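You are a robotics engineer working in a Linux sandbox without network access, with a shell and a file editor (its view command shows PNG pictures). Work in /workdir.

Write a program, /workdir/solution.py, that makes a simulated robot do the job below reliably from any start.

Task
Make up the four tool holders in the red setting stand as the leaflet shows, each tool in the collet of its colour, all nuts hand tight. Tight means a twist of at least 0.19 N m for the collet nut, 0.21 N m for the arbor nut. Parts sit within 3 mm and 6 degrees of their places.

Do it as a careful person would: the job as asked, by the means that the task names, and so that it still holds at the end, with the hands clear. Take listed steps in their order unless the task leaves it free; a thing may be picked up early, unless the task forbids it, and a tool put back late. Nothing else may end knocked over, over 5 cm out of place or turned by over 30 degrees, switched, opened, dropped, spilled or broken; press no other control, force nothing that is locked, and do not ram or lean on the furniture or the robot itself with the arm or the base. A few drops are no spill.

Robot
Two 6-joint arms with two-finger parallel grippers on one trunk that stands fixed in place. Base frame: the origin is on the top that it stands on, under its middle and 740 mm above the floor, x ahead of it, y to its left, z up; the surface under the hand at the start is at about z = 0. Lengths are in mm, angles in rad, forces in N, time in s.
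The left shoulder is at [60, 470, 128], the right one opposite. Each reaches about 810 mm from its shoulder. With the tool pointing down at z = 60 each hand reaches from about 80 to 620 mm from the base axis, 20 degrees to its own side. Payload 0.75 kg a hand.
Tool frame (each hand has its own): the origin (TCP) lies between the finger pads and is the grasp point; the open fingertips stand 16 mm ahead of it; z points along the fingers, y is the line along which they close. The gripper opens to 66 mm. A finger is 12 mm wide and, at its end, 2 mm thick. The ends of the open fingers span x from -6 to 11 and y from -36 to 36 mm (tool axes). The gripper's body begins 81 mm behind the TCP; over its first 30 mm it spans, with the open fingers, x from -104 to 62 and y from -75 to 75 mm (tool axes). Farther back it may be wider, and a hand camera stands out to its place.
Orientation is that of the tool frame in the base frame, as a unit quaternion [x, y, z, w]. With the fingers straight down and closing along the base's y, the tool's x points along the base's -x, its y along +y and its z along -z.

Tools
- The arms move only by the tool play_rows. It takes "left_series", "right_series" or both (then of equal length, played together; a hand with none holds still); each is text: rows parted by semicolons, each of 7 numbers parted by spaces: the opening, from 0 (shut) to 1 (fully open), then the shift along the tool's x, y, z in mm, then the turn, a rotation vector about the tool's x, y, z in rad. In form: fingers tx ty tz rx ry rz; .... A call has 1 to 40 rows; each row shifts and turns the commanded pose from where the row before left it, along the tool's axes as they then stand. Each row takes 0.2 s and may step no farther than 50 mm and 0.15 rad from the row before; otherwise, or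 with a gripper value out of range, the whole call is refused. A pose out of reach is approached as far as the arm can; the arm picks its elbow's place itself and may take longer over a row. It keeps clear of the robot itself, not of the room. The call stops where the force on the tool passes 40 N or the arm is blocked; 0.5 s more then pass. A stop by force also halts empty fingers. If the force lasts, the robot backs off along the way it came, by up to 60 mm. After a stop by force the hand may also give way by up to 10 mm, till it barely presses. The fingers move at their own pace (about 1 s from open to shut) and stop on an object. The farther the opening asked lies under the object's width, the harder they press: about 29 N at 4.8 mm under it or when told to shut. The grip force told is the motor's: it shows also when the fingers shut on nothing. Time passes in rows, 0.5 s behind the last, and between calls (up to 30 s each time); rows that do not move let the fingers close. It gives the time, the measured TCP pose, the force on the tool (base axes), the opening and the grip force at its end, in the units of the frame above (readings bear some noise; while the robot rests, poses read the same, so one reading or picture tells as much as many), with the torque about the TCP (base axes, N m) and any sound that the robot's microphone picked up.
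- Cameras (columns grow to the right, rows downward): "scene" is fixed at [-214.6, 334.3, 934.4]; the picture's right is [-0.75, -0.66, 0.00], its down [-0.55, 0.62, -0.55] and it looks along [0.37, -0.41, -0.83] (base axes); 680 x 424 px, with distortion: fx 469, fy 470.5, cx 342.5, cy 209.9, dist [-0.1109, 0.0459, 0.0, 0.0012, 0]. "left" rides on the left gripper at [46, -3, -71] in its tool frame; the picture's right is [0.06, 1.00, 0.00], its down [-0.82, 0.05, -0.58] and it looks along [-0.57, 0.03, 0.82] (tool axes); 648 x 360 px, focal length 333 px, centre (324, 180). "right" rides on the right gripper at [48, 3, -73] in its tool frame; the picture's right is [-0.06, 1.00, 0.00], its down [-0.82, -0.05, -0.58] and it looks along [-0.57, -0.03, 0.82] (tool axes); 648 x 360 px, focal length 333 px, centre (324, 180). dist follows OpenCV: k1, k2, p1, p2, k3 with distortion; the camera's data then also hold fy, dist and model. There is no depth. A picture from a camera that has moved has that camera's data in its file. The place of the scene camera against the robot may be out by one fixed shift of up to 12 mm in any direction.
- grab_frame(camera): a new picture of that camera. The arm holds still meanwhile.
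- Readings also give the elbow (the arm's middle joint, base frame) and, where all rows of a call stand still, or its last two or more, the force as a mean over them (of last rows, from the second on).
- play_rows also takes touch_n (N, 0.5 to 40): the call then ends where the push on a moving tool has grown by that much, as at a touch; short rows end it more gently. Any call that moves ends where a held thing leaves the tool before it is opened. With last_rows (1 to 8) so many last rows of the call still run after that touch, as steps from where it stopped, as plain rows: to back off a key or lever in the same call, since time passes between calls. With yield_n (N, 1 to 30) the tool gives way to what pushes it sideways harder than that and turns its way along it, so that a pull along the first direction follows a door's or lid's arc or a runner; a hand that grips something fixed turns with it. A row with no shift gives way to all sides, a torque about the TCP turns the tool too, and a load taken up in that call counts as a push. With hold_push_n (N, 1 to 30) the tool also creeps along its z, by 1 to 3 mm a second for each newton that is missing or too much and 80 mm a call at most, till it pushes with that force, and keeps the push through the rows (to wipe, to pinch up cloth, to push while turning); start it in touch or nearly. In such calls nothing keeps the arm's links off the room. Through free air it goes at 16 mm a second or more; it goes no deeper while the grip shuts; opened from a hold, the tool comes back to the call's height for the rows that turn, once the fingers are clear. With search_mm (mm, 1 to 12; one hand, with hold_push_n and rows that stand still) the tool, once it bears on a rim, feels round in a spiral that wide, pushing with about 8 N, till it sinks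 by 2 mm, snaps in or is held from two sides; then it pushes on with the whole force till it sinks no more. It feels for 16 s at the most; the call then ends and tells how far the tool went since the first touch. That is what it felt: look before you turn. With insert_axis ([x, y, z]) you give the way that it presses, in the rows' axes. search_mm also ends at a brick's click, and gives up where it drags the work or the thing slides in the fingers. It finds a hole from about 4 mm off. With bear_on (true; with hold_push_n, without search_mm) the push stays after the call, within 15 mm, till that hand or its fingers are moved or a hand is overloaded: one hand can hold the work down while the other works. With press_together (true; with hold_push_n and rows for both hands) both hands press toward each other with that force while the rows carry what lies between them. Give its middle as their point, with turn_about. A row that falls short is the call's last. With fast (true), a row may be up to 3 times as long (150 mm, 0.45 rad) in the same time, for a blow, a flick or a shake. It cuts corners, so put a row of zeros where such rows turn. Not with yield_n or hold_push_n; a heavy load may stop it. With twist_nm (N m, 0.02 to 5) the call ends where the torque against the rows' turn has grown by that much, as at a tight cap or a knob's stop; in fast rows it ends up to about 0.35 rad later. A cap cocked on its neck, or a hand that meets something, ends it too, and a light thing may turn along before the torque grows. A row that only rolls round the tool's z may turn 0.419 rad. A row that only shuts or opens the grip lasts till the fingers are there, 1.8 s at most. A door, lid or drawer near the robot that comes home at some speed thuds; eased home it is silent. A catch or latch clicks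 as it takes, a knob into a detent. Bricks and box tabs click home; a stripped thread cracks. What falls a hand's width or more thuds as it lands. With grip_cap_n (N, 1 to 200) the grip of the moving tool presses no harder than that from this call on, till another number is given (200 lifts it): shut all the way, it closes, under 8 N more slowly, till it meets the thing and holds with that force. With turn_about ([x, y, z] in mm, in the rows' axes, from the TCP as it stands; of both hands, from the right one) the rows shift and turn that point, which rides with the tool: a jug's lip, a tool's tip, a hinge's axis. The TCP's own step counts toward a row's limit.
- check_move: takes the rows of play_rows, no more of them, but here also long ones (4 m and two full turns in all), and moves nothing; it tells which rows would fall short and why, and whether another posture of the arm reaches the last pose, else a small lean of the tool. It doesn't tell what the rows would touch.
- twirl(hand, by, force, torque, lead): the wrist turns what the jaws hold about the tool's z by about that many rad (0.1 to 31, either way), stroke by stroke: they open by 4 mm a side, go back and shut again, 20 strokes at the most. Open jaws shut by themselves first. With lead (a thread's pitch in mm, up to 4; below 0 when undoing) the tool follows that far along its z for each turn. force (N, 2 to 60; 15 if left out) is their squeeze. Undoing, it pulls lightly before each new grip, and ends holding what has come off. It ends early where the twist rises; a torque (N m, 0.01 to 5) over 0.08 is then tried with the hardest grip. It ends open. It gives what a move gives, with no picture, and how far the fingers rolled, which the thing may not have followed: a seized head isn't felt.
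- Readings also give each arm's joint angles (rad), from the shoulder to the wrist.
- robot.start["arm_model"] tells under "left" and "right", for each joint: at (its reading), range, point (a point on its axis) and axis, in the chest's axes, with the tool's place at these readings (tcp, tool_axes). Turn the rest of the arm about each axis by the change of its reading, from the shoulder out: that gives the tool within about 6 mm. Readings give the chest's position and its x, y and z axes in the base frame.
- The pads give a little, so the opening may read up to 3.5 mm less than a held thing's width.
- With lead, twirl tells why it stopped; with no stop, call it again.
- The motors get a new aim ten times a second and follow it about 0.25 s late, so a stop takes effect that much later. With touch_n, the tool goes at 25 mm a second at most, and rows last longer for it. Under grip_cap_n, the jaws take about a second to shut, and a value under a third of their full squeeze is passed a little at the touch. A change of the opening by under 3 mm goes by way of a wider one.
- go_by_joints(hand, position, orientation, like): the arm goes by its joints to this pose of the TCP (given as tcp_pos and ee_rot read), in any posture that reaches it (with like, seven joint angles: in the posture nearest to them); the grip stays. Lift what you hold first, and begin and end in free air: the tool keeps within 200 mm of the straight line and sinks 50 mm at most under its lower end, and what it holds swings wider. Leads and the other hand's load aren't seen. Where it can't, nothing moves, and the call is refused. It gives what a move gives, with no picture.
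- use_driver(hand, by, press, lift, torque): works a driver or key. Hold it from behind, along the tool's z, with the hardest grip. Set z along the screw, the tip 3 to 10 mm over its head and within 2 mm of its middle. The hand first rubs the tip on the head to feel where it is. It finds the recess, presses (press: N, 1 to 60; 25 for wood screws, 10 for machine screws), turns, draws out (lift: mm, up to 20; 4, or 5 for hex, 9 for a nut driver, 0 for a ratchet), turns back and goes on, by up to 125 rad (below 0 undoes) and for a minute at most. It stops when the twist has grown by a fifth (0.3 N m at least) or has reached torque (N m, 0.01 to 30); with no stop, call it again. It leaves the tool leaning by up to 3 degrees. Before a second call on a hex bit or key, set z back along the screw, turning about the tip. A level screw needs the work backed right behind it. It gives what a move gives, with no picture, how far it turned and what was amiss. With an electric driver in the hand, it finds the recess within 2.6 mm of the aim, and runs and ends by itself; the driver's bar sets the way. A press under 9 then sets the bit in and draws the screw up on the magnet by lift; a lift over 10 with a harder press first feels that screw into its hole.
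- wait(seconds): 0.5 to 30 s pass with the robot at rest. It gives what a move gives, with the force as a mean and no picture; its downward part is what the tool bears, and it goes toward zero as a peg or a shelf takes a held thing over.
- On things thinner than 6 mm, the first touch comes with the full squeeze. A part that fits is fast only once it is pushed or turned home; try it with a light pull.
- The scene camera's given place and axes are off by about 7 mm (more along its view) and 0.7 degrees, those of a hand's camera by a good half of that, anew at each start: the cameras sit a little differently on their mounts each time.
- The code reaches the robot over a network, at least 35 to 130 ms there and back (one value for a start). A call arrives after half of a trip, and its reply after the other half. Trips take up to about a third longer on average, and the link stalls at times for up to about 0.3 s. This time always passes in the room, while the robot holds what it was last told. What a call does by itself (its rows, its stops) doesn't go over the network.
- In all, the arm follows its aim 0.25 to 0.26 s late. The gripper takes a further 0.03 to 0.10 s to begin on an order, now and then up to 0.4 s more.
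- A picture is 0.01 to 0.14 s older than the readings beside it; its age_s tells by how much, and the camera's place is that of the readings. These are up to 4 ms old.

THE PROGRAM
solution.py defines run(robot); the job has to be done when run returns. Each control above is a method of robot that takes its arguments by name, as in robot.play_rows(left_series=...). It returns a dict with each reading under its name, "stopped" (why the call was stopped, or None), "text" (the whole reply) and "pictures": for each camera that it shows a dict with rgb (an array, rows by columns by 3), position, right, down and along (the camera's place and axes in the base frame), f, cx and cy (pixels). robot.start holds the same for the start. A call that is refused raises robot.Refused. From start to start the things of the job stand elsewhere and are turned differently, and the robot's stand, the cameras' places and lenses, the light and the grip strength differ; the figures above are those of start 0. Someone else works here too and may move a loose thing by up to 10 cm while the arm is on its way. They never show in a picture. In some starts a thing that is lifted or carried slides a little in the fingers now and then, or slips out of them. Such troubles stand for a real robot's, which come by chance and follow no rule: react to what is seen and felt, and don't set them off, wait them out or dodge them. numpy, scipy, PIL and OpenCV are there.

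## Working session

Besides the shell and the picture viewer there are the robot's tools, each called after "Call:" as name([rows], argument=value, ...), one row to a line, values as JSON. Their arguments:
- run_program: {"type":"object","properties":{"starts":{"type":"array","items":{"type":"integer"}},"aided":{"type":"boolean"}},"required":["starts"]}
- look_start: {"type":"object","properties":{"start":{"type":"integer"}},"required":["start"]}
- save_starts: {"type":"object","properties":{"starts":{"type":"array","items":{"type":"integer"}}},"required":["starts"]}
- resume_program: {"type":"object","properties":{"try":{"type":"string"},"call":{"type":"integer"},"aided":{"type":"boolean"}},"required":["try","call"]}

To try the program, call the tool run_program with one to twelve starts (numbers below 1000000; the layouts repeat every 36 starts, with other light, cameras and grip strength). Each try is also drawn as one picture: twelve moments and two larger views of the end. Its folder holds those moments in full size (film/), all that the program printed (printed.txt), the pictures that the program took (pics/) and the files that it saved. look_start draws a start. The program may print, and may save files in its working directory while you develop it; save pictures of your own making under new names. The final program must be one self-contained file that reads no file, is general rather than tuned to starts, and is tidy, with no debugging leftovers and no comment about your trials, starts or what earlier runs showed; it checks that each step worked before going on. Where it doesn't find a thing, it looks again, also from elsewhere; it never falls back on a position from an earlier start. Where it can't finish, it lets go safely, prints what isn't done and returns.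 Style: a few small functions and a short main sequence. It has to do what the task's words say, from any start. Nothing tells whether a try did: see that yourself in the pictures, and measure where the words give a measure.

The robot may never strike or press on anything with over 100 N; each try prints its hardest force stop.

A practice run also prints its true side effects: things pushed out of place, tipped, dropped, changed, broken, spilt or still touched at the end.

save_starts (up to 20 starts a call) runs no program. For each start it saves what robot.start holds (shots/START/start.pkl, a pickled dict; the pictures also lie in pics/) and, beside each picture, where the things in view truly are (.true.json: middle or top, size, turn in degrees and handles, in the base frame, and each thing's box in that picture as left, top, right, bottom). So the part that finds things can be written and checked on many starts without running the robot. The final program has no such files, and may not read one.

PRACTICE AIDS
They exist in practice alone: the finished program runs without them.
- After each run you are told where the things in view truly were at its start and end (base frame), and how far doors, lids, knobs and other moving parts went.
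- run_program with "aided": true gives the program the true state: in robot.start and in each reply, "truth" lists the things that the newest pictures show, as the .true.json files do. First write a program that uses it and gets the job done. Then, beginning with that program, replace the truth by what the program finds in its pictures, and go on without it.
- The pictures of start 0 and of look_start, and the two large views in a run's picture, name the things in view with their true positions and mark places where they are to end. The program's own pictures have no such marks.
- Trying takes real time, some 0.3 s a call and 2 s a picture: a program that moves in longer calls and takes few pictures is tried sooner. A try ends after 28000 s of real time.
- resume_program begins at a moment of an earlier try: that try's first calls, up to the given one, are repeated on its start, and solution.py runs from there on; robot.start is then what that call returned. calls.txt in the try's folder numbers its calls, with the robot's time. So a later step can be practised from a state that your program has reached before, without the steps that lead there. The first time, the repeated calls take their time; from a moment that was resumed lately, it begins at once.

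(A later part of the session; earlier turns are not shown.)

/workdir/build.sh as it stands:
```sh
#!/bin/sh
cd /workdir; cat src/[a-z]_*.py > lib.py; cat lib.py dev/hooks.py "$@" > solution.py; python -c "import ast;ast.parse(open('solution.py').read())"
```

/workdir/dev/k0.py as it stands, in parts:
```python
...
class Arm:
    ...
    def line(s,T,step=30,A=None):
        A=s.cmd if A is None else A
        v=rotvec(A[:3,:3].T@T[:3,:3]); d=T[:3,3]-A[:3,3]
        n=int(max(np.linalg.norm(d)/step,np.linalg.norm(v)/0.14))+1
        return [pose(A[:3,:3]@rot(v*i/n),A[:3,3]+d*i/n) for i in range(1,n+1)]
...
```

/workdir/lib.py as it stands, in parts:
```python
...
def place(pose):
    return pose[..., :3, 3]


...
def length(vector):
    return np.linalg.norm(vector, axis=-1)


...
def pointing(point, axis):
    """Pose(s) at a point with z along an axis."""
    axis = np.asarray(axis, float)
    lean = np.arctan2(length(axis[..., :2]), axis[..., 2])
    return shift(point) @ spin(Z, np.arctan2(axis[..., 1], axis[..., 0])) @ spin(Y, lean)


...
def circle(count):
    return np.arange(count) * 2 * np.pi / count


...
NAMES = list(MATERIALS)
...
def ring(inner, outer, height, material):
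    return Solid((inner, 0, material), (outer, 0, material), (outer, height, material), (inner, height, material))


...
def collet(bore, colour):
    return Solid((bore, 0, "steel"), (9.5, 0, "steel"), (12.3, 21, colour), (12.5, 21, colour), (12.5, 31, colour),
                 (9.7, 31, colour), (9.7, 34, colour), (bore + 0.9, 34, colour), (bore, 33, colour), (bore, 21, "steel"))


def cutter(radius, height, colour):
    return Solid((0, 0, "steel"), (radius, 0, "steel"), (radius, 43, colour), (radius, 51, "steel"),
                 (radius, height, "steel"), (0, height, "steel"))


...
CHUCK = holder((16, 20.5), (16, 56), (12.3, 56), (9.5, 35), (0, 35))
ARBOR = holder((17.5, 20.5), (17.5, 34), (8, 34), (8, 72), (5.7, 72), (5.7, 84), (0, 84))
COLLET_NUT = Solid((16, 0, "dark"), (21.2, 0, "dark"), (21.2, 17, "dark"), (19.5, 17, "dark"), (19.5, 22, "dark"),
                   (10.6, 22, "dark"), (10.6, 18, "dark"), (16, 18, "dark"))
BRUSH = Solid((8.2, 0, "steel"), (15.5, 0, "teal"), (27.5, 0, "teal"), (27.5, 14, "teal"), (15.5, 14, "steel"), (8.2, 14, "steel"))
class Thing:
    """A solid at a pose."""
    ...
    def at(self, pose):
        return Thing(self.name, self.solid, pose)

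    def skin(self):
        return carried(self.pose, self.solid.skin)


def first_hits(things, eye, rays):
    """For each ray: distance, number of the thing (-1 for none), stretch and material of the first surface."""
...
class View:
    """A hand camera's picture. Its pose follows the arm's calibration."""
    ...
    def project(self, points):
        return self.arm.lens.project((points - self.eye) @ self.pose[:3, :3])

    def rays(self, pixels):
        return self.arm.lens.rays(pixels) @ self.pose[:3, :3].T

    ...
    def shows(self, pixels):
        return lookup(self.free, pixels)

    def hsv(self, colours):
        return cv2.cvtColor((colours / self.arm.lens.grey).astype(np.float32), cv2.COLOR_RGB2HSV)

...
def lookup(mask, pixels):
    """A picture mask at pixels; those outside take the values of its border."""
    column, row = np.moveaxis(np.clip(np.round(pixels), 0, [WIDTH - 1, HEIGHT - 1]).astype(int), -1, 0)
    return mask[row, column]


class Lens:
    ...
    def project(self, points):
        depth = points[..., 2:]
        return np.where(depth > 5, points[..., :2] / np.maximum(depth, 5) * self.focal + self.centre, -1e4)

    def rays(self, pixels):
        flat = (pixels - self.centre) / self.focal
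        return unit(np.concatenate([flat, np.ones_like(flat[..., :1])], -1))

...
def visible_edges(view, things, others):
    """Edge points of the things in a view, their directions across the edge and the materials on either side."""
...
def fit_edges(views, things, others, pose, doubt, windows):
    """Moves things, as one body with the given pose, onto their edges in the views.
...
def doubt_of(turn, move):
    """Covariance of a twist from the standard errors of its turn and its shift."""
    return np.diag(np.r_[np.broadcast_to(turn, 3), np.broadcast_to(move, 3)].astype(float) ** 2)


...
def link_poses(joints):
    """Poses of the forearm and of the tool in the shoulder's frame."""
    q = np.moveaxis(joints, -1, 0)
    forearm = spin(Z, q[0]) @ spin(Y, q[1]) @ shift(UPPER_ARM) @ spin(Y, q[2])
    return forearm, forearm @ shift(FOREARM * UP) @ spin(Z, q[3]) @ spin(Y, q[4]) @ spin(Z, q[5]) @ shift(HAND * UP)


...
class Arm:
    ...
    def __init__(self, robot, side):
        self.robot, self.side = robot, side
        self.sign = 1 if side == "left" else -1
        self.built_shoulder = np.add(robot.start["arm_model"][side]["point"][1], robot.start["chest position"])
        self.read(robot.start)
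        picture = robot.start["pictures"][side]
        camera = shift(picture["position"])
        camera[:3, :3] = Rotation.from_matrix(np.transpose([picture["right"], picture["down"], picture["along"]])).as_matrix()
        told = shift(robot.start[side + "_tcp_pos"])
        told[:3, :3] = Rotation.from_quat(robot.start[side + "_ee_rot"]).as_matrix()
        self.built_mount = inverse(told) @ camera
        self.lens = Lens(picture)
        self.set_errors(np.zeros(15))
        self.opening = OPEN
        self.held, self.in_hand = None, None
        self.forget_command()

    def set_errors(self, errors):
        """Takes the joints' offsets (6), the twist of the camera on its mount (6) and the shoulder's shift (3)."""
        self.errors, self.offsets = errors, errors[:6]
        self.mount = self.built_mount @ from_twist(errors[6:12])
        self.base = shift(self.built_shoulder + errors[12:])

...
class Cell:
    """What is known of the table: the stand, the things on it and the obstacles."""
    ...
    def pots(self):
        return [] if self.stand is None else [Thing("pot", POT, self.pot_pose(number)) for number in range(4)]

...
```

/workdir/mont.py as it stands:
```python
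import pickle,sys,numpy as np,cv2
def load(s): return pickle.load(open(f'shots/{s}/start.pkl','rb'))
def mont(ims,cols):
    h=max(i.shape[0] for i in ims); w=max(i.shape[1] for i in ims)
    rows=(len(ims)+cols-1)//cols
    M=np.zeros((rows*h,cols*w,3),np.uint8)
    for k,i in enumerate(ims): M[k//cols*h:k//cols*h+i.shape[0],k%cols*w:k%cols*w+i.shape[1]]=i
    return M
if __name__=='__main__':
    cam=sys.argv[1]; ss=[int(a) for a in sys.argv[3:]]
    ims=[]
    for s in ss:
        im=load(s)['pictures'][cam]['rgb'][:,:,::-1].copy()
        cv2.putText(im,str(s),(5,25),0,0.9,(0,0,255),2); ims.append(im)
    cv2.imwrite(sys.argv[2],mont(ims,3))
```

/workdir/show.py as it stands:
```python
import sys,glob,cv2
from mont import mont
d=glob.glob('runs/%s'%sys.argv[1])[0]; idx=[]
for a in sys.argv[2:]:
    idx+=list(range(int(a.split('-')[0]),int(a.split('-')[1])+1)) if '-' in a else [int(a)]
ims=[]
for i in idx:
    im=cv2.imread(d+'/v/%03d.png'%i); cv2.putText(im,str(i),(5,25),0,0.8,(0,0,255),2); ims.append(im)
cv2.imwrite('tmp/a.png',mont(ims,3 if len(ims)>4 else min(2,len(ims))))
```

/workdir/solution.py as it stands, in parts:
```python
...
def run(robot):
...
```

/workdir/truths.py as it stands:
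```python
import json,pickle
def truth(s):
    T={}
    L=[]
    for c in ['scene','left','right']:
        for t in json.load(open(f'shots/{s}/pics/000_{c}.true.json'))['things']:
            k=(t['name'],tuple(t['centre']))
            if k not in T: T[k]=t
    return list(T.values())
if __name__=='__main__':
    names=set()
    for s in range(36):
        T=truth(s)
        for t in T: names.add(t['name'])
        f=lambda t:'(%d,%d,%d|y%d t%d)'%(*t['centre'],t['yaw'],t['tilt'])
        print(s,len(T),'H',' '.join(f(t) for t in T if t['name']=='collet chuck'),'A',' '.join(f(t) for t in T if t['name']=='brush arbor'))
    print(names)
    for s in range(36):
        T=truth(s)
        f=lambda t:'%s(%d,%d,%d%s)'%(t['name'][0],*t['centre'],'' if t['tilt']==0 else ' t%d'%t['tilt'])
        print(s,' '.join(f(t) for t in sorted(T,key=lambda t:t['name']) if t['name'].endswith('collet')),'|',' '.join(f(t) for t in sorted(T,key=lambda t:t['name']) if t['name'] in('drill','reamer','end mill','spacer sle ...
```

Call:
run_program(starts=[0,1,2,3,4,5,6,7,8,9,10,11])

```text
start 0: the program ran to its end; ended at 135 s after 80 calls; force stops 0; side effects: none; picture: runs/011_start0/film.png
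truly, at the start (base frame, mm): collet chuck middle [167.0, 158.0, 22.0], turned -90.0 degrees; yellow collet middle [491.0, -497.0, 17.0], turned -177.0 degrees; drill middle [415.0, -369.0, 56.0], turned -88.0 degrees; collet chuck middle [185.0, 236.0, 22.0], turned 129.0 degrees; blue collet middle [502.0, -370.0, 17.0], turned 143.0 degrees; reamer middle [410.0, -225.0, 58.0], turned -88.0 degrees; collet chuck middle [376.0, -5.0, 20.0], turned 145.0 degrees; green collet middle [438.0, -116.0, 17.0], turned -142.0 degrees; end mill middle [412.0, -297.0, 50.0], turned -88.0 degrees; brush arbor middle [373.0, 217.0, 23.0], turned -111.0 degrees; spacer sleeve middle [206.0, -205.0, 32.0], turned -88.0 degrees; deburring brush middle [208.0, -275.0, 31.0], turned -88.0 degrees; brush washer middle [211.0, -348.0, 29.0], turned -88.0 degrees; collet nut middle [356.0, -210.0, 35.0], turned 162.0 degrees; collet nut middle [293.0, -302.0, 35.0], turned -88.0 degrees; collet nut middle [307.0, -393.0, 35.0], turned -164.0 degrees
truly, at the end (base frame, mm): collet chuck middle [167.0, 158.0, 22.0], turned -90.0 degrees; yellow collet middle [491.0, -497.0, 17.0], turned -177.0 degrees; drill middle [415.0, -369.0, 56.0], turned -88.0 degrees; collet chuck middle [185.0, 236.0, 22.0], turned 129.0 degrees; blue collet middle [502.0, -370.0, 17.0], turned 143.0 degrees; reamer middle [410.0, -225.0, 58.0], turned -88.0 degrees; collet chuck middle [376.0, -5.0, 20.0], turned 145.0 degrees; green collet middle [438.0, -116.0, 17.0], turned -142.0 degrees; end mill middle [412.0, -297.0, 50.0], turned -88.0 degrees; brush arbor middle [373.0, 217.0, 23.0], turned -111.0 degrees; spacer sleeve middle [206.0, -205.0, 32.0], turned -88.0 degrees; deburring brush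 middle [208.0, -275.0, 31.0], turned -88.0 degrees; brush washer middle [211.0, -348.0, 29.0], turned -88.0 degrees; collet nut middle [356.0, -210.0, 35.0], turned 162.0 degrees; collet nut middle [293.0, -302.0, 35.0], turned -88.0 degrees; collet nut middle [307.0, -393.0, 35.0], turned -164.0 degrees
[135.1] [37] 3.771009443

start 1: the program ran to its end; ended at 122 s after 75 calls; force stops 0; side effects: none; picture: runs/011_start1/film.png
truly, at the start (base frame, mm): collet chuck middle [354.0, 326.0, 22.0], turned 114.0 degrees; yellow collet middle [165.0, -159.0, 17.0], turned -92.0 degrees; drill middle [435.0, -464.0, 56.0], turned -90.0 degrees; collet chuck middle [216.0, 7.0, 22.0], turned -85.0 degrees; blue collet middle [511.0, -454.0, 17.0], turned 13.0 degrees; reamer middle [435.0, -320.0, 58.0], turned -90.0 degrees; collet chuck middle [403.0, 3.0, 20.0], turned 42.0 degrees; green collet middle [392.0, -564.0, 17.0], turned -131.0 degrees; end mill middle [435.0, -392.0, 50.0], turned -90.0 degrees; brush arbor middle [77.0, 214.0, 22.0], turned 165.0 degrees; spacer sleeve middle [232.0, -292.0, 32.0], turned -90.0 degrees; deburring brush middle [242.0, -355.0, 31.0], turned 163.0 degrees; brush washer middle [232.0, -435.0, 29.0], turned -90.0 degrees; collet nut middle [369.0, -310.0, 35.0], turned 139.0 degrees; collet nut middle [315.0, -392.0, 35.0], turned -90.0 degrees; collet nut middle [294.0, -484.0, 35.0], turned 151.0 degrees
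truly, at the end (base frame, mm): collet chuck middle [354.0, 326.0, 22.0], turned 114.0 degrees; yellow collet middle [165.0, -159.0, 17.0], turned -92.0 degrees; drill middle [435.0, -464.0, 56.0], turned -90.0 degrees; collet chuck middle [216.0, 7.0, 22.0], turned -85.0 degrees; blue collet middle [511.0, -454.0, 17.0], turned 13.0 degrees; reamer middle [435.0, -320.0, 58.0], turned -90.0 degrees; collet chuck middle [403.0, 3.0, 20.0], turned 42.0 degrees; green collet middle [392.0, -564.0, 17.0], turned -131.0 degrees; end mill middle [435.0, -392.0, 50.0], turned -90.0 degrees; brush arbor middle [77.0, 214.0, 22.0], turned 165.0 degrees; spacer sleeve middle [232.0, -292.0, 32.0], turned -90.0 degrees; deburring brush middle [242.0, -355.0, 31.0], turned 163.0 degrees; brush washer middle [232.0, -435.0, 29.0], turned -90.0 degrees; collet nut middle [369.0, -310.0, 35.0], turned 139.0 degrees; collet nut middle [315.0, -392.0, 35.0], turned -90.0 degrees; collet nut middle [294.0, -484.0, 35.0], turned 151.0 degrees
[122.3] [34] 3.59421037

start 2: the program ran to its end; ended at 125 s after 76 calls; force stops 0; side effects: none; picture: runs/011_start2/film.png
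truly, at the start (base frame, mm): collet chuck middle [500.0, 308.0, 22.0], turned 32.0 degrees; yellow collet middle [408.0, 54.0, 17.0], turned 147.0 degrees; drill middle [453.0, -317.0, 56.0], turned -90.0 degrees; collet chuck middle [184.0, 298.0, 22.0], turned 112.0 degrees; blue collet middle [156.0, -295.0, 17.0], turned 151.0 degrees; reamer middle [453.0, -173.0, 58.0], turned -90.0 degrees; collet chuck middle [171.0, 90.0, 22.0], turned 73.0 degrees; green collet middle [442.0, -17.0, 17.0], turned -168.0 degrees; end mill middle [453.0, -245.0, 50.0], turned -90.0 degrees; brush arbor middle [375.0, 237.0, 22.0], turned -54.0 degrees; spacer sleeve middle [389.0, -206.0, 32.0], turned 102.0 degrees; deburring brush middle [250.0, -215.0, 31.0], turned -90.0 degrees; brush washer middle [250.0, -288.0, 29.0], turned -90.0 degrees; collet nut middle [333.0, -173.0, 35.0], turned -90.0 degrees; collet nut middle [326.0, -255.0, 35.0], turned -77.0 degrees; collet nut middle [333.0, -317.0, 35.0], turned -90.0 degrees
truly, at the end (base frame, mm): collet chuck middle [500.0, 308.0, 22.0], turned 32.0 degrees; yellow collet middle [408.0, 54.0, 17.0], turned 147.0 degrees; drill middle [453.0, -317.0, 56.0], turned -90.0 degrees; collet chuck middle [184.0, 298.0, 22.0], turned 112.0 degrees; blue collet middle [156.0, -295.0, 17.0], turned 151.0 degrees; reamer middle [453.0, -173.0, 58.0], turned -90.0 degrees; collet chuck middle [171.0, 90.0, 22.0], turned 73.0 degrees; green collet middle [442.0, -17.0, 17.0], turned -168.0 degrees; end mill middle [453.0, -245.0, 50.0], turned -90.0 degrees; brush arbor middle [375.0, 237.0, 22.0], turned -54.0 degrees; spacer sleeve middle [389.0, -206.0, 32.0], turned 102.0 degrees; deburring brush middle [250.0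, -215.0, 31.0], turned -90.0 degrees; brush washer middle [250.0, -288.0, 29.0], turned -90.0 degrees; collet nut middle [333.0, -173.0, 35.0], turned -90.0 degrees; collet nut middle [326.0, -255.0, 35.0], turned -77.0 degrees; collet nut middle [333.0, -317.0, 35.0], turned -90.0 degrees
[124.6] [35] 3.77487745

start 3: the program ran to its end; ended at 156 s after 94 calls; force stops 0; side effects: none; picture: runs/011_start3/film.png
truly, at the start (base frame, mm): collet chuck middle [423.0, 271.0, 22.0], turned -147.0 degrees; yellow collet middle [371.0, -28.0, 17.0], turned 0.0 degrees; drill middle [443.0, -275.0, 56.0], turned -91.0 degrees; collet chuck middle [312.0, 593.0, 23.0], turned 34.0 degrees; blue collet middle [598.0, -166.0, 17.0], turned -53.0 degrees; reamer middle [446.0, -131.0, 58.0], turned -91.0 degrees; collet chuck middle [441.0, 147.0, 22.0], turned 132.0 degrees; green collet middle [476.0, -368.0, 17.0], turned -62.0 degrees; end mill middle [444.0, -203.0, 50.0], turned -91.0 degrees; brush arbor middle [194.0, 233.0, 22.0], turned -72.0 degrees; spacer sleeve middle [222.0, -112.0, 32.0], turned -7.0 degrees; deburring brush middle [242.0, -169.0, 31.0], turned -91.0 degrees; brush washer middle [241.0, -242.0, 29.0], turned -91.0 degrees; collet nut middle [326.0, -129.0, 35.0], turned -91.0 degrees; collet nut middle [324.0, -201.0, 35.0], turned -91.0 degrees; collet nut middle [300.0, -280.0, 35.0], turned 28.0 degrees
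truly, at the end (base frame, mm): collet chuck middle [423.0, 271.0, 22.0], turned -147.0 degrees; yellow collet middle [371.0, -28.0, 17.0], turned 0.0 degrees; drill middle [443.0, -275.0, 56.0], turned -91.0 degrees; collet chuck middle [312.0, 593.0, 23.0], turned 34.0 degrees; blue collet middle [598.0, -166.0, 17.0], turned -53.0 degrees; reamer middle [446.0, -131.0, 58.0], turned -91.0 degrees; collet chuck middle [441.0, 147.0, 22.0], turned 132.0 degrees; green collet middle [476.0, -368.0, 17.0], turned -62.0 degrees; end mill middle [444.0, -203.0, 50.0], turned -91.0 degrees; brush arbor middle [194.0, 233.0, 22.0], turned -72.0 degrees; spacer sleeve middle [222.0, -112.0, 32.0], turned -7.0 degrees; deburring brush middle [242.0, -169.0, 31.0], turned -91.0 degrees; brush washer middle [241.0, -242.0, 29.0], turned -91.0 degrees; collet nut middle [326.0, -129.0, 35.0], turned -91.0 degrees; collet nut middle [324.0, -201.0, 35.0], turned -91.0 degrees; collet nut middle [300.0, -280.0, 35.0], turned 28.0 degrees
[156.4] [43] 4.269439702000001

start 4: the program ran to its end; ended at 136 s after 80 calls; force stops 0; side effects: none; picture: runs/011_start4/film.png
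truly, at the start (base frame, mm): collet chuck middle [259.0, 296.0, 22.0], turned -13.0 degrees; yellow collet middle [182.0, 103.0, 17.0], turned -64.0 degrees; drill middle [423.0, -308.0, 56.0], turned -89.0 degrees; collet chuck middle [439.0, 484.0, 22.0], turned -177.0 degrees; blue collet middle [462.0, 116.0, 17.0], turned 176.0 degrees; reamer middle [419.0, -164.0, 58.0], turned -89.0 degrees; collet chuck middle [174.0, 207.0, 22.0], turned -16.0 degrees; green collet middle [303.0, -473.0, 17.0], turned -47.0 degrees; end mill middle [421.0, -236.0, 50.0], turned -89.0 degrees; brush arbor middle [240.0, 391.0, 22.0], turned 79.0 degrees; spacer sleeve middle [216.0, -140.0, 32.0], turned -89.0 degrees; deburring brush middle [217.0, -210.0, 31.0], turned -89.0 degrees; brush washer middle [219.0, -283.0, 29.0], turned -89.0 degrees; collet nut middle [299.0, -166.0, 35.0], turned -89.0 degrees; collet nut middle [301.0, -238.0, 35.0], turned -89.0 degrees; collet nut middle [316.0, -304.0, 35.0], turned -45.0 degrees
truly, at the end (base frame, mm): collet chuck middle [259.0, 296.0, 22.0], turned -13.0 degrees; yellow collet middle [182.0, 103.0, 17.0], turned -64.0 degrees; drill middle [423.0, -308.0, 56.0], turned -89.0 degrees; collet chuck middle [439.0, 484.0, 22.0], turned -177.0 degrees; blue collet middle [462.0, 116.0, 17.0], turned 176.0 degrees; reamer middle [419.0, -164.0, 58.0], turned -89.0 degrees; collet chuck middle [174.0, 207.0, 22.0], turned -16.0 degrees; green collet middle [303.0, -473.0, 17.0], turned -47.0 degrees; end mill middle [421.0, -236.0, 50.0], turned -89.0 degrees; brush arbor middle [240.0, 391.0, 22.0], turned 79.0 degrees; spacer sleeve middle [216.0, -140.0, 32.0], turned -89.0 degrees; deburring brush middle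 [217.0, -210.0, 31.0], turned -89.0 degrees; brush washer middle [219.0, -283.0, 29.0], turned -89.0 degrees; collet nut middle [299.0, -166.0, 35.0], turned -89.0 degrees; collet nut middle [301.0, -238.0, 35.0], turned -89.0 degrees; collet nut middle [316.0, -304.0, 35.0], turned -45.0 degrees
[135.9] [38] 3.860078059

start 5: the program ran to its end; ended at 154 s after 84 calls; force stops 0; side effects: none; picture: runs/011_start5/film.png
truly, at the start (base frame, mm): collet chuck middle [349.0, 171.0, 22.0], turned 24.0 degrees; yellow collet middle [333.0, -395.0, 17.0], turned -1.0 degrees; drill middle [403.0, -317.0, 56.0], turned -90.0 degrees; collet chuck middle [325.0, 308.0, 22.0], turned 170.0 degrees; blue collet middle [467.0, -250.0, 17.0], turned -124.0 degrees; reamer middle [403.0, -173.0, 58.0], turned -90.0 degrees; collet chuck middle [405.0, 357.0, 23.0], turned -81.0 degrees; green collet middle [366.0, 31.0, 17.0], turned 7.0 degrees; end mill middle [403.0, -245.0, 50.0], turned -90.0 degrees; brush arbor middle [391.0, 437.0, 22.0], turned -90.0 degrees; spacer sleeve middle [200.0, -145.0, 32.0], turned -90.0 degrees; deburring brush middle [200.0, -215.0, 31.0], turned -90.0 degrees; brush washer middle [200.0, -288.0, 29.0], turned -90.0 degrees; collet nut middle [254.0, -149.0, 35.0], turned 86.0 degrees; collet nut middle [283.0, -245.0, 35.0], turned -90.0 degrees; collet nut middle [283.0, -317.0, 35.0], turned -90.0 degrees
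truly, at the end (base frame, mm): collet chuck middle [349.0, 171.0, 22.0], turned 24.0 degrees; yellow collet middle [333.0, -395.0, 17.0], turned -1.0 degrees; drill middle [403.0, -317.0, 56.0], turned -90.0 degrees; collet chuck middle [325.0, 308.0, 22.0], turned 170.0 degrees; blue collet middle [467.0, -250.0, 17.0], turned -124.0 degrees; collet chuck middle [405.0, 357.0, 23.0], turned -81.0 degrees; green collet middle [366.0, 31.0, 17.0], turned 7.0 degrees; brush arbor middle [391.0, 437.0, 22.0], turned -90.0 degrees; collet nut middle [283.0, -317.0, 35.0], turned -90.0 degrees; arbor nut middle [228.0, -340.0, 31.0], turned -94.0 degrees; tool leaflet middle [542.0, 112.0, 133.0], turned -93.0 degrees
[154.2] [38] 3.9354119530000005

start 6: the program ran to its end; ended at 150 s after 84 calls; force stops 0; side effects: none; picture: runs/011_start6/film.png
truly, at the start (base frame, mm): collet chuck middle [309.0, 292.0, 23.0], turned -106.0 degrees; yellow collet middle [348.0, -6.0, 17.0], turned 19.0 degrees; drill middle [432.0, -350.0, 56.0], turned -92.0 degrees; collet chuck middle [429.0, 341.0, 22.0], turned -173.0 degrees; blue collet middle [212.0, -454.0, 17.0], turned 126.0 degrees; reamer middle [436.0, -206.0, 58.0], turned -92.0 degrees; collet chuck middle [139.0, 225.0, 22.0], turned 136.0 degrees; green collet middle [526.0, -211.0, 17.0], turned -41.0 degrees; end mill middle [434.0, -278.0, 50.0], turned -92.0 degrees; brush arbor middle [328.0, 208.0, 22.0], turned -39.0 degrees; spacer sleeve middle [234.0, -172.0, 32.0], turned -92.0 degrees; deburring brush middle [232.0, -242.0, 31.0], turned -92.0 degrees; brush washer middle [230.0, -315.0, 29.0], turned -92.0 degrees; collet nut middle [321.0, -186.0, 35.0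], turned 92.0 degrees; collet nut middle [314.0, -275.0, 35.0], turned -92.0 degrees; collet nut middle [381.0, -332.0, 35.0], turned 109.0 degrees
truly, at the end (base frame, mm): collet chuck middle [309.0, 292.0, 23.0], turned -106.0 degrees; yellow collet middle [348.0, -6.0, 17.0], turned 19.0 degrees; drill middle [432.0, -350.0, 56.0], turned -92.0 degrees; collet chuck middle [429.0, 341.0, 22.0], turned -173.0 degrees; blue collet middle [212.0, -454.0, 17.0], turned 126.0 degrees; reamer middle [436.0, -206.0, 58.0], turned -92.0 degrees; collet chuck middle [139.0, 225.0, 22.0], turned 136.0 degrees; green collet middle [526.0, -211.0, 17.0], turned -41.0 degrees; end mill middle [434.0, -278.0, 50.0], turned -92.0 degrees; brush arbor middle [328.0, 208.0, 22.0], turned -39.0 degrees; spacer sleeve middle [234.0, -172.0, 32.0], turned -92.0 degrees; deburring brush middle [232.0, -242.0, 31.0], turned -92.0 degrees; brush washer middle [230.0, -315.0, 29.0], turned -92.0 degrees; collet nut middle [321.0, -186.0, 35.0], turned 92.0 degrees; collet nut middle [314.0, -275.0, 35.0], turned -92.0 degrees; collet nut middle [381.0, -332.0, 35.0], turned 109.0 degrees
[149.9] [39] 3.9890698639999997

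start 7: the program ran to its end; ended at 138 s after 81 calls; force stops 0; side effects: none; picture: runs/011_start7/film.png
truly, at the start (base frame, mm): collet chuck middle [308.0, 296.0, 23.0], turned -140.0 degrees; yellow collet middle [520.0, -260.0, 17.0], turned 64.0 degrees; drill middle [403.0, -317.0, 56.0], turned -90.0 degrees; collet chuck middle [126.0, 189.0, 22.0], turned 23.0 degrees; blue collet middle [246.0, -483.0, 17.0], turned 79.0 degrees; reamer middle [403.0, -173.0, 58.0], turned -90.0 degrees; collet chuck middle [295.0, 441.0, 58.0], turned -153.0 degrees; green collet middle [133.0, -176.0, 17.0], turned 73.0 degrees; end mill middle [403.0, -245.0, 50.0], turned -90.0 degrees; brush arbor middle [331.0, 163.0, 22.0], turned -10.0 degrees; spacer sleeve middle [200.0, -145.0, 32.0], turned -90.0 degrees; deburring brush middle [200.0, -215.0, 31.0], turned -90.0 degrees; brush washer middle [200.0, -288.0, 29.0], turned -90.0 degrees; collet nut middle [283.0, -173.0, 35.0], turned -90.0 degrees; collet nut middle [283.0, -245.0, 35.0], turned -90.0 degrees; collet nut middle [254.0, -305.0, 35.0], turned -177.0 degrees
truly, at the end (base frame, mm): collet chuck middle [308.0, 296.0, 23.0], turned -140.0 degrees; yellow collet middle [520.0, -260.0, 17.0], turned 64.0 degrees; drill middle [403.0, -317.0, 56.0], turned -90.0 degrees; collet chuck middle [126.0, 189.0, 22.0], turned 23.0 degrees; blue collet middle [246.0, -483.0, 17.0], turned 79.0 degrees; reamer middle [403.0, -173.0, 58.0], turned -90.0 degrees; collet chuck middle [295.0, 441.0, 58.0], turned -153.0 degrees; green collet middle [133.0, -176.0, 17.0], turned 73.0 degrees; end mill middle [403.0, -245.0, 50.0], turned -90.0 degrees; brush arbor middle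 [331.0, 163.0, 22.0], turned -10.0 degrees; spacer sleeve middle [200.0, -145.0, 32.0], turned -90.0 degrees; deburring brush middle [200.0, -215.0, 31.0], turned -90.0 degrees; brush washer middle [200.0, -288.0, 29.0], turned -90.0 degrees; collet nut middle [283.0, -173.0, 35.0], turned -90.0 degrees; collet nut middle [283.0, -245.0, 35.0], turned -90.0 degrees; collet nut middle [254.0, -305.0, 35.0], turned -177.0 degrees
[137.6] [37] 3.8317683600000003

start 8: the program ran to its end; ended at 147 s after 86 calls; force stops 0; side effects: none; picture: runs/011_start8/film.png
truly, at the start (base frame, mm): collet chuck middle [420.0, 26.0, 22.0], turned -172.0 degrees; yellow collet middle [529.0, -499.0, 17.0], turned 9.0 degrees; drill middle [443.0, -453.0, 56.0], turned -86.0 degrees; collet chuck middle [223.0, 13.0, 24.0], turned 8.0 degrees; blue collet middle [455.0, -562.0, 17.0], turned -23.0 degrees; reamer middle [434.0, -309.0, 58.0], turned -86.0 degrees; collet chuck middle [372.0, -58.0, 22.0], turned 28.0 degrees; green collet middle [179.0, -74.0, 17.0], turned -4.0 degrees; end mill middle [439.0, -381.0, 50.0], turned -86.0 degrees; brush arbor middle [233.0, 379.0, 22.0], turned -95.0 degrees; deburring brush middle [234.0, -365.0, 31.0], turned -86.0 degrees; brush washer middle [239.0, -438.0, 29.0], turned -86.0 degrees; collet nut middle [314.0, -317.0, 35.0], turned -86.0 degrees; collet nut middle [342.0, -378.0, 35.0], turned 29.0 degrees; collet nut middle [332.0, -485.0, 35.0], turned 10.0 degrees; arbor nut middle [243.0, -496.0, 31.0], turned -86.0 degrees
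truly, at the end (base frame, mm): collet chuck middle [420.0, 26.0, 22.0], turned -172.0 degrees; yellow collet middle [529.0, -499.0, 17.0], turned 9.0 degrees; drill middle [443.0, -453.0, 56.0], turned -86.0 degrees; collet chuck middle [223.0, 13.0, 24.0], turned 8.0 degrees; blue collet middle [455.0, -562.0, 17.0], turned -23.0 degrees; reamer middle [434.0, -309.0, 58.0], turned -86.0 degrees; collet chuck middle [372.0, -58.0, 22.0], turned 28.0 degrees; green collet middle [179.0, -74.0, 17.0], turned -4.0 degrees; end mill middle [439.0, -381.0, 50.0], turned -86.0 degrees; brush arbor middle [233.0, 379.0, 22.0], turned -95.0 degrees; spacer sleeve middle [229.0, -295.0, 32.0], turned -86.0 degrees; deburring brush middle [234.0, -365.0, 31.0], turned -86.0 degrees; brush washer middle [239.0, -438.0, 29.0], turned -86.0 degrees; collet nut middle [314.0, -317.0, 35.0], turned -86.0 degrees; collet nut middle [342.0, -378.0, 35.0], turned 29.0 degrees; collet nut middle [332.0, -485.0, 35.0], turned 10.0 degrees
[146.7] [39] 4.376217478

start 9: the program ran to its end; ended at 156 s after 85 calls; force stops 0; side effects: none; picture: runs/011_start9/film.png
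truly, at the start (base frame, mm): collet chuck middle [384.0, 229.0, 22.0], turned -100.0 degrees; yellow collet middle [422.0, 55.0, 17.0], turned 177.0 degrees; drill middle [413.0, -292.0, 56.0], turned -87.0 degrees; collet chuck middle [445.0, 205.0, 23.0], turned -66.0 degrees; blue collet middle [496.0, -177.0, 17.0], turned -154.0 degrees; reamer middle [406.0, -148.0, 58.0], turned -87.0 degrees; collet chuck middle [271.0, 404.0, 22.0], turned -111.0 degrees; green collet middle [379.0, 153.0, 18.0], turned 16.0 degrees; end mill middle [410.0, -220.0, 50.0], turned -87.0 degrees; brush arbor middle [504.0, 511.0, 22.0], turned 76.0 degrees; spacer sleeve middle [202.0, -130.0, 32.0], turned -87.0 degrees; deburring brush middle [206.0, -200.0, 31.0], turned -87.0 degrees; brush washer middle [209.0, -273.0, 29.0], turned -87.0 degrees; collet nut middle [287.0, -154.0, 35.0], turned -87.0 degrees; collet nut middle [290.0, -226.0, 35.0], turned -87.0 degrees; collet nut middle [341.0, -304.0, 35.0], turned -134.0 degrees
truly, at the end (base frame, mm): collet chuck middle [384.0, 229.0, 22.0], turned -100.0 degrees; drill middle [413.0, -292.0, 56.0], turned -87.0 degrees; collet chuck middle [445.0, 205.0, 23.0], turned -66.0 degrees; blue collet middle [496.0, -177.0, 17.0], turned -154.0 degrees; reamer middle [406.0, -148.0, 58.0], turned -87.0 degrees; collet chuck middle [271.0, 404.0, 22.0], turned -111.0 degrees; green collet middle [379.0, 153.0, 18.0], turned 16.0 degrees; end mill middle [410.0, -220.0, 50.0], turned -87.0 degrees; brush arbor middle [504.0, 511.0, 22.0], turned 76.0 degrees; spacer sleeve middle [202.0, -130.0, 32.0], turned -87.0 degrees; deburring brush middle [206.0, -200.0, 31.0], turned -87.0 degrees; brush washer middle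 [209.0, -273.0, 29.0], turned -87.0 degrees; collet nut middle [287.0, -154.0, 35.0], turned -87.0 degrees; collet nut middle [290.0, -226.0, 35.0], turned -87.0 degrees; collet nut middle [341.0, -304.0, 35.0], turned -134.0 degrees; arbor nut middle [226.0, -332.0, 31.0], turned -165.0 degrees
[156.1] [40] 4.02275005

start 10: the program ran to its end; ended at 140 s after 77 calls; force stops 0; side effects: none; picture: runs/011_start10/film.png
truly, at the start (base frame, mm): collet chuck middle [410.0, 52.0, 22.0], turned -110.0 degrees; yellow collet middle [607.0, -352.0, 17.0], turned -169.0 degrees; drill middle [413.0, -370.0, 56.0], turned -69.0 degrees; collet chuck middle [418.0, 218.0, 22.0], turned -111.0 degrees; blue collet middle [125.0, -26.0, 17.0], turned 29.0 degrees; reamer middle [361.0, -236.0, 58.0], turned -69.0 degrees; collet chuck middle [167.0, 5.0, 22.0], turned 117.0 degrees; green collet middle [444.0, -36.0, 17.0], turned 148.0 degrees; end mill middle [387.0, -303.0, 50.0], turned -69.0 degrees; brush arbor middle [179.0, 221.0, 22.0], turned 89.0 degrees; spacer sleeve middle [162.0, -285.0, 32.0], turned -69.0 degrees; deburring brush middle [187.0, -350.0, 31.0], turned -69.0 degrees; brush washer middle [202.0, -415.0, 29.0], turned -125.0 degrees; collet nut middle [317.0, -276.0, 35.0], turned -9.0 degrees; collet nut middle [275.0, -347.0, 35.0], turned -69.0 degrees; collet nut middle [302.0, -414.0, 35.0], turned -69.0 degrees
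truly, at the end (base frame, mm): collet chuck middle [410.0, 52.0, 22.0], turned -110.0 degrees; yellow collet middle [607.0, -352.0, 17.0], turned -169.0 degrees; drill middle [413.0, -370.0, 56.0], turned -69.0 degrees; collet chuck middle [418.0, 218.0, 22.0], turned -111.0 degrees; blue collet middle [125.0, -26.0, 17.0], turned 29.0 degrees; reamer middle [361.0, -236.0, 58.0], turned -69.0 degrees; collet chuck middle [167.0, 5.0, 22.0], turned 117.0 degrees; green collet middle [444.0, -36.0, 17.0], turned 148.0 degrees; end mill middle [387.0, -303.0, 50.0], turned -69.0 degrees; spacer sleeve middle [162.0, -285.0, 32.0], turned -69.0 degrees; deburring brush middle [187.0, -350.0, 31.0], turned -69.0 degrees; brush washer middle [202.0, -415.0, 29.0], turned -125.0 degrees; collet nut middle [317.0, -276.0, 35.0], turned -9.0 degrees; collet nut middle [275.0, -347.0, 35.0], turned -69.0 degrees; collet nut middle [302.0, -414.0, 35.0], turned -69.0 degrees; arbor nut middle [236.0, -473.0, 31.0], turned -69.0 degrees
[139.5] [36] 3.747375183

start 11: the program ran to its end; ended at 139 s after 84 calls; force stops 0; side effects: none; picture: runs/011_start11/film.png
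truly, at the start (base frame, mm): collet chuck middle [207.0, -72.0, 22.0], turned 21.0 degrees; yellow collet middle [172.0, -164.0, 17.0], turned 155.0 degrees; collet chuck middle [398.0, 32.0, 22.0], turned -15.0 degrees; blue collet middle [416.0, -564.0, 17.0], turned 36.0 degrees; reamer middle [453.0, -323.0, 58.0], turned -90.0 degrees; collet chuck middle [241.0, 360.0, 22.0], turned -5.0 degrees; green collet middle [391.0, -150.0, 17.0], turned 174.0 degrees; end mill middle [453.0, -395.0, 50.0], turned -90.0 degrees; brush arbor middle [507.0, 321.0, 23.0], turned -133.0 degrees; spacer sleeve middle [250.0, -295.0, 32.0], turned -90.0 degrees; deburring brush middle [250.0, -365.0, 31.0], turned -90.0 degrees; brush washer middle [250.0, -438.0, 29.0], turned -90.0 degrees; collet nut middle [333.0, -323.0, 35.0], turned -90.0 degrees; collet nut middle [346.0, -403.0, 35.0], turned 100.0 degrees; collet nut middle [330.0, -487.0, 35.0], turned 106.0 degrees; arbor nut middle [250.0, -497.0, 31.0], turned -90.0 degrees
truly, at the end (base frame, mm): collet chuck middle [207.0, -72.0, 22.0], turned 21.0 degrees; yellow collet middle [172.0, -164.0, 17.0], turned 155.0 degrees; drill middle [453.0, -467.0, 56.0], turned -90.0 degrees; collet chuck middle [398.0, 32.0, 22.0], turned -15.0 degrees; blue collet middle [416.0, -564.0, 17.0], turned 36.0 degrees; reamer middle [453.0, -323.0, 58.0], turned -90.0 degrees; collet chuck middle [241.0, 360.0, 22.0], turned -5.0 degrees; green collet middle [391.0, -150.0, 17.0], turned 174.0 degrees; end mill middle [453.0, -395.0, 50.0], turned -90.0 degrees; spacer sleeve middle [250.0, -295.0, 32.0], turned -90.0 degrees; deburring brush middle [250.0, -365.0, 31.0], turned -90.0 degrees; brush washer middle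 [250.0, -438.0, 29.0], turned -90.0 degrees; collet nut middle [333.0, -323.0, 35.0], turned -90.0 degrees; collet nut middle [346.0, -403.0, 35.0], turned 100.0 degrees; collet nut middle [330.0, -487.0, 35.0], turned 106.0 degrees; arbor nut middle [250.0, -497.0, 31.0], turned -90.0 degrees
[139.3] [38] 3.8857765
```

```bash
cd /workdir
cat > off.py <<'E'
import pickle,glob,re,os,time
from lib import *
from mont import load,mont
from truths import truth
np.set_printoptions(suppress=True,precision=2,linewidth=200)
def open_run(run):
    s=int(run.split('start')[1]); d='runs/'+run
    class R: start=load(s%36)
    cell=Cell(R); err,cell.stand,sg,greys=pickle.load(open(d+'/cal.pkl','rb')); views=[]
    arms={a.side:a for a in cell.arms}
    P=[pickle.load(open(f,'rb')) for f in sorted(glob.glob(d+'/v/*.pkl'))]
    for p in P: a=arms[p['side']]; a.built_mount,a.built_shoulder=p['built_mount'],p['shoulder']
    for a,e,g in zip(cell.arms,err,greys): a.set_errors(e); a.lens.grey=g
    cell.sightings=[(arms[x[0]],)+tuple(x[1:]) for x in sg]
    for i,p in enumerate(P):
        v=View(arms[p['side']],cv2.imread(d+'/v/%03d.png'%i)[...,::-1].copy(),p['reading'],p['gap']); v.n=i; v.info=p; views.append(v)
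    return cell,views
SOL={'collet chuck':CHUCK,'brush arbor':ARBOR,'yellow collet':collet(4.3,'yellow'),'blue collet':collet(5.3,'blue'),'green collet':collet(6.3,'green'),
 'drill':cutter(4,95,'yellow'),'reamer':cutter(5,100,'blue'),'end mill':cutter(6,83,'green'),'collet nut':COLLET_NUT,'spacer sleeve':ring(8.2,15,16,'brass'),
 'deburring brush':BRUSH,'brush washer':ring(8.2,18,9,'white'),'arbor nut':ring(6.2,15.6,14,'red')}
def true_thing(t):
    so=SOL[t['name']]; a,b=np.radians([t['yaw'],t['tilt']]); ax=np.array([np.cos(a)*np.sin(b),np.sin(a)*np.sin(b),np.cos(b)])
    return Thing(t['name'],so,pointing(np.array(t['centre'])-so.middle*ax,ax))
def true_things(s): return [true_thing(t) for t in truth(s) if t['name'] in SOL]
def draw(view,things,others=(),im=None,col=(0,255,0)):
    im=view.rgb[...,::-1].copy() if im is None else im
    for t in things:
        p,_,_=visible_edges(view,[t],[o for o in others if o is not t])
        for u in view.project(p): im[int(round(u[1])),int(round(u[0]))]=col
    return im
def crop(view,im,thing,size=200,R=None):
    c=view.project(thing.centre); r=(R or thing.solid.bound*1.25)*332.6/length(thing.centre-view.eye); k=size/2/r
    return cv2.warpAffine(im,np.array([[k,0,size/2-k*c[0]],[0,k,size/2-k*c[1]]]),(size,size),flags=cv2.INTER_CUBIC)
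E
cat > t14.py <<'E'
from off import *
import collections
C=collections.defaultdict(list); E=collections.defaultdict(list)
for s in range(12):
    cell,views=open_run(f'011_start{s}'); T=true_things(s); line=[]
    for t in T:
        oth=[o for o in T if o is not t]+cell.pots()
        vs=sorted([v for v in views if v.shows(v.project(t.skin()[::50])).mean()>0.9 and v.eye[2]>0.6*length(v.eye-t.centre)],key=lambda v:length(v.eye-t.centre))[:3]
        if not vs: continue
        p,H,sh=fit_edges(vs,[t],oth,t.pose,doubt_of(0.05 if 'chuck' in t.name or t.name=='brush arbor' else 0.01,5),(6,4,2.5,2))
        t2=t.at(p); E[t.name].append(np.r_[t2.centre-t.centre,sh])
        if t.solid.top<40 and sh>0.5: line.append(t2.centre-t.centre)
        for v in vs:
            px=np.round(v.project(t2.skin()[::3])); px=px[v.shows(px)]
            hits=[first_hits([t2]+oth,v.eye,v.rays(px+d)) for d in([0,0],[1.5,0],[-1.5,0],[0,1.5],[0,-1.5])]
            ok=np.all([(h[1]==0)&(h[3]==hits[0][3]) for h in hits],0); hsv=v.hsv(lookup(v.rgb,px)[None])[0]
            for m in set(hits[0][3][ok]): C[t.name,NAMES[m]].append(hsv[ok&(hits[0][3]==m)])
            if t.name=='collet nut':
                px=v.project(t2.centre+np.c_[np.cos(circle(20)),np.sin(circle(20)),-0.35*np.ones(20)]*33); C['board','wood'].append(v.hsv(lookup(v.rgb,px[v.shows(px)])[None])[0])
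    print(s,np.mean(line,0),np.std(line,0),place(cell.stand)[:2],[a.lens.grey for a in cell.arms])
for k,e in E.items(): e=np.array(e); print('%-16s'%k,len(e),np.median(e,0),np.percentile(np.abs(e[:,:3]),90,axis=0),e[:,3].min().round(2))
for k,c in C.items():
    c=np.vstack(c); c[:,0]=(c[:,0]+40)%360-40; print('%-16s %-7s'%k,*[np.percentile(c[:,i],[3,15,50,85,97]).round(0 if i==0 else 2) for i in range(3)])
E
python t14.py
```

```text
0 [-2.36 -1.47 -1.77] [0.75 0.64 0.85] [292.43  28.17] [array([156., 157., 152.]), array([209., 214., 209.])]
1 [3.33 1.83 0.34] [1.17 2.28 1.31] [296.84 -69.93] [array([159., 163., 160.]), array([178., 184., 178.])]
2 [ 1.64 -0.32 -0.13] [1.05 1.14 1.44] [299.27  79.33] [array([160., 157., 147.]), array([172., 169., 157.])]
3 [ 3.6   2.03 -1.25] [0.05 0.38 0.51] [297.53 132.32] [array([201., 195., 181.]), array([215., 214., 201.])]
4 [ 2.56 -1.33  0.02] [0.35 0.76 0.76] [297.09  78.86] [array([171., 172., 164.]), array([175., 180., 175.])]
5 [-0.38  0.84  0.41] [0.46 0.94 1.26] [244.92  80.13] [array([162., 163., 159.]), array([171., 176., 174.])]
6 [-0.49  3.71 -0.29] [1.14 1.6  0.24] [238.12  81.76] [array([226., 247., 253.]), array([206., 211., 206.])]
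7 [3.06 1.06 0.41] [0.53 0.7  1.22] [246.86  80.4 ] [array([186., 182., 174.]), array([236., 241., 239.])]
8 [ 5.68 -0.14  0.55] [0.75 0.73 1.37] [299.69 -70.75] [array([186., 186., 171.]), array([171., 168., 151.])]
9 [-5.28  0.1   1.36] [0.91 0.48 0.53] [288.02 129.86] [array([194., 197., 199.]), array([185., 183., 180.])]
10 [ 1.36 -0.33  0.08] [0.59 1.06 0.74] [298.04  29.45] [array([186., 187., 186.]), array([180., 197., 202.])]
11 [3.88 0.65 0.29] [0.5  0.77 0.85] [298.46 -69.44] [array([184., 186., 184.]), array([182., 187., 190.])]
collet chuck     36 [ 0.7  -0.43 -0.38  0.5 ] [4.41 1.88 2.28] 0.06
yellow collet    12 [ 2.35 -0.52  0.84  0.51] [5.3  2.3  2.53] 0.23
drill            11 [ 1.47  0.2  -0.16  0.57] [2.62 3.16 2.57] 0.3
blue collet      12 [1.69 0.61 0.37 0.7 ] [5.11 2.08 3.5 ] 0.41
reamer           12 [1.27 0.58 0.52 0.61] [4.2  2.04 1.18] 0.47
green collet     12 [ 2.47 -0.38 -0.12  0.66] [4.45 5.62 1.4 ] 0.16
end mill         12 [ 1.75  1.14 -0.47  0.6 ] [4.22 2.28 1.97] 0.45
brush arbor      12 [-0.29  0.46 -0.15  0.3 ] [4.38 2.95 3.02] 0.1
spacer sleeve    11 [ 0.95 -0.97 -0.98  0.28] [2.76 2.5  3.57] 0.11
deburring brush  12 [ 2.2   1.01 -0.38  0.6 ] [5.1  2.35 1.47] 0.48
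brush washer     12 [ 1.33  0.55 -0.38  0.48] [4.18 2.08 1.67] 0.34
collet nut       36 [ 2.09  0.43 -0.35  0.54] [5.09 2.35 2.2 ] 0.31
arbor nut        2 [ 5.4   0.38 -0.44  0.59] [6.3  1.82 0.56] 0.59
collet chuck     steel   [-25.   4.  33. 253. 300.] [0.01 0.02 0.03 0.09 0.18] [0.33 0.54 0.83 1.18 1.47]
collet chuck     dark    [-19.  14.  38. 221. 298.] [0.01 0.02 0.04 0.1  0.21] [0.12 0.21 0.38 0.86 1.17]
yellow collet    steel   [ 34.  41. 142. 207. 229.] [0.01 0.01 0.03 0.27 0.76] [0.35 0.42 0.54 0.66 0.92]
yellow collet    yellow  [43. 45. 48. 54. 60.] [0.33 0.51 0.65 0.79 1.  ] [0.59 0.92 1.19 1.37 1.48]
drill            steel   [31. 32. 35. 39. 54.] [0.16 0.37 0.53 0.77 0.84] [0.52 0.67 0.81 1.07 1.2 ]
drill            yellow  [33. 34. 39. 42. 44.] [0.2  0.43 0.66 0.77 0.81] [0.72 0.75 0.87 0.93 0.97]
blue collet      blue    [219. 220. 221. 222. 224.] [0.42 0.51 0.6  0.69 0.84] [0.4  0.66 0.98 1.15 1.3 ]
blue collet      steel   [ 32. 153. 206. 224. 265.] [0.01 0.02 0.03 0.08 0.52] [0.33 0.42 0.51 0.61 0.7 ]
reamer           steel   [  1.  27.  31.  33. 267.] [0.02 0.08 0.31 0.42 0.48] [0.51 0.65 0.77 0.99 1.27]
reamer           blue    [  4. 222. 224. 232. 247.] [0.12 0.29 0.51 0.62 0.66] [0.45 0.49 0.61 0.8  0.89]
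green collet     steel   [ 41. 120. 168. 212. 229.] [0.01 0.02 0.03 0.16 0.47] [0.3  0.39 0.52 0.64 0.73]
green collet     green   [131. 135. 137. 138. 142.] [0.11 0.39 0.5  0.63 0.82] [0.27 0.51 0.78 0.94 1.06]
end mill         steel   [-21.  14.  32. 265. 300.] [0.09 0.13 0.35 0.44 0.5 ] [0.27 0.34 0.56 0.85 1.12]
end mill         green   [ 47.  83. 105. 121. 128.] [0.33 0.41 0.49 0.53 0.55] [0.41 0.47 0.52 0.66 0.71]
brush arbor      steel   [-24.   8.  35. 240. 298.] [0.01 0.02 0.03 0.08 0.18] [0.22 0.5  0.86 1.13 1.46]
brush arbor      dark    [-20.  12.  36. 221. 300.] [0.01 0.02 0.04 0.1  0.21] [0.13 0.22 0.4  0.92 1.27]
spacer sleeve    brass   [16. 32. 37. 45. 81.] [0.03 0.22 0.62 0.84 0.94] [0.4  0.5  0.82 1.31 1.49]
deburring brush  teal    [ 44. 173. 181. 182. 183.] [0.17 0.35 0.48 0.52 0.6 ] [0.23 0.47 0.89 0.98 1.06]
deburring brush  steel   [-25.   9.  41. 265. 300.] [0.01 0.02 0.04 0.11 0.32] [0.36 0.47 0.87 1.39 1.56]
brush washer     white   [-34. -15.  26. 300. 310.] [0.01 0.01 0.03 0.11 0.31] [0.37 0.64 1.17 1.32 1.46]
collet nut       dark    [-28.   5.  30. 271. 305.] [0.01 0.02 0.07 0.43 0.73] [0.04 0.18 0.34 0.53 0.65]
board            wood    [ 18.  30.  32.  34. 241.] [0.03 0.28 0.35 0.42 0.47] [0.26 0.81 1.04 1.16 1.25]
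arbor nut        red     [ 5.  6.  7. 10. 16.] [0.64 0.69 0.75 0.81 0.92] [0.45 0.68 1.12 1.25 1.29]
```

```bash
cd /workdir; cat > t15.py <<'E'
from off import *
ims=[]
for s in range(12):
    cell,views=open_run(f'011_start{s}'); T=true_things(s)
    for t in T:
        if t.name not in('collet chuck','brush arbor','spacer sleeve','brush washer'): continue
        oth=[o for o in T if o is not t]+cell.pots()
        vs=sorted([v for v in views if v.shows(v.project(t.skin()[::50])).mean()>0.9 and v.eye[2]>0.6*length(v.eye-t.centre)],key=lambda v:length(v.eye-t.centre))[:3]
        if not vs: continue
        p,H,sh=fit_edges(vs,[t],oth,t.pose,doubt_of(0.05 if 'chuck' in t.name or t.name=='brush arbor' else 0.01,5),(6,4,2.5,2))
        t2=t.at(p); im=crop(vs[0],draw(vs[0],[t2],oth),t2,160,t.solid.bound*1.1); cv2.putText(im,'%d %.2f'%(s,sh),(2,15),0,0.5,(0,0,255),1); ims.append(im)
cv2.imwrite('tmp/a.png',mont(ims,12))
E
python t15.py
```

```text
(no output)
```

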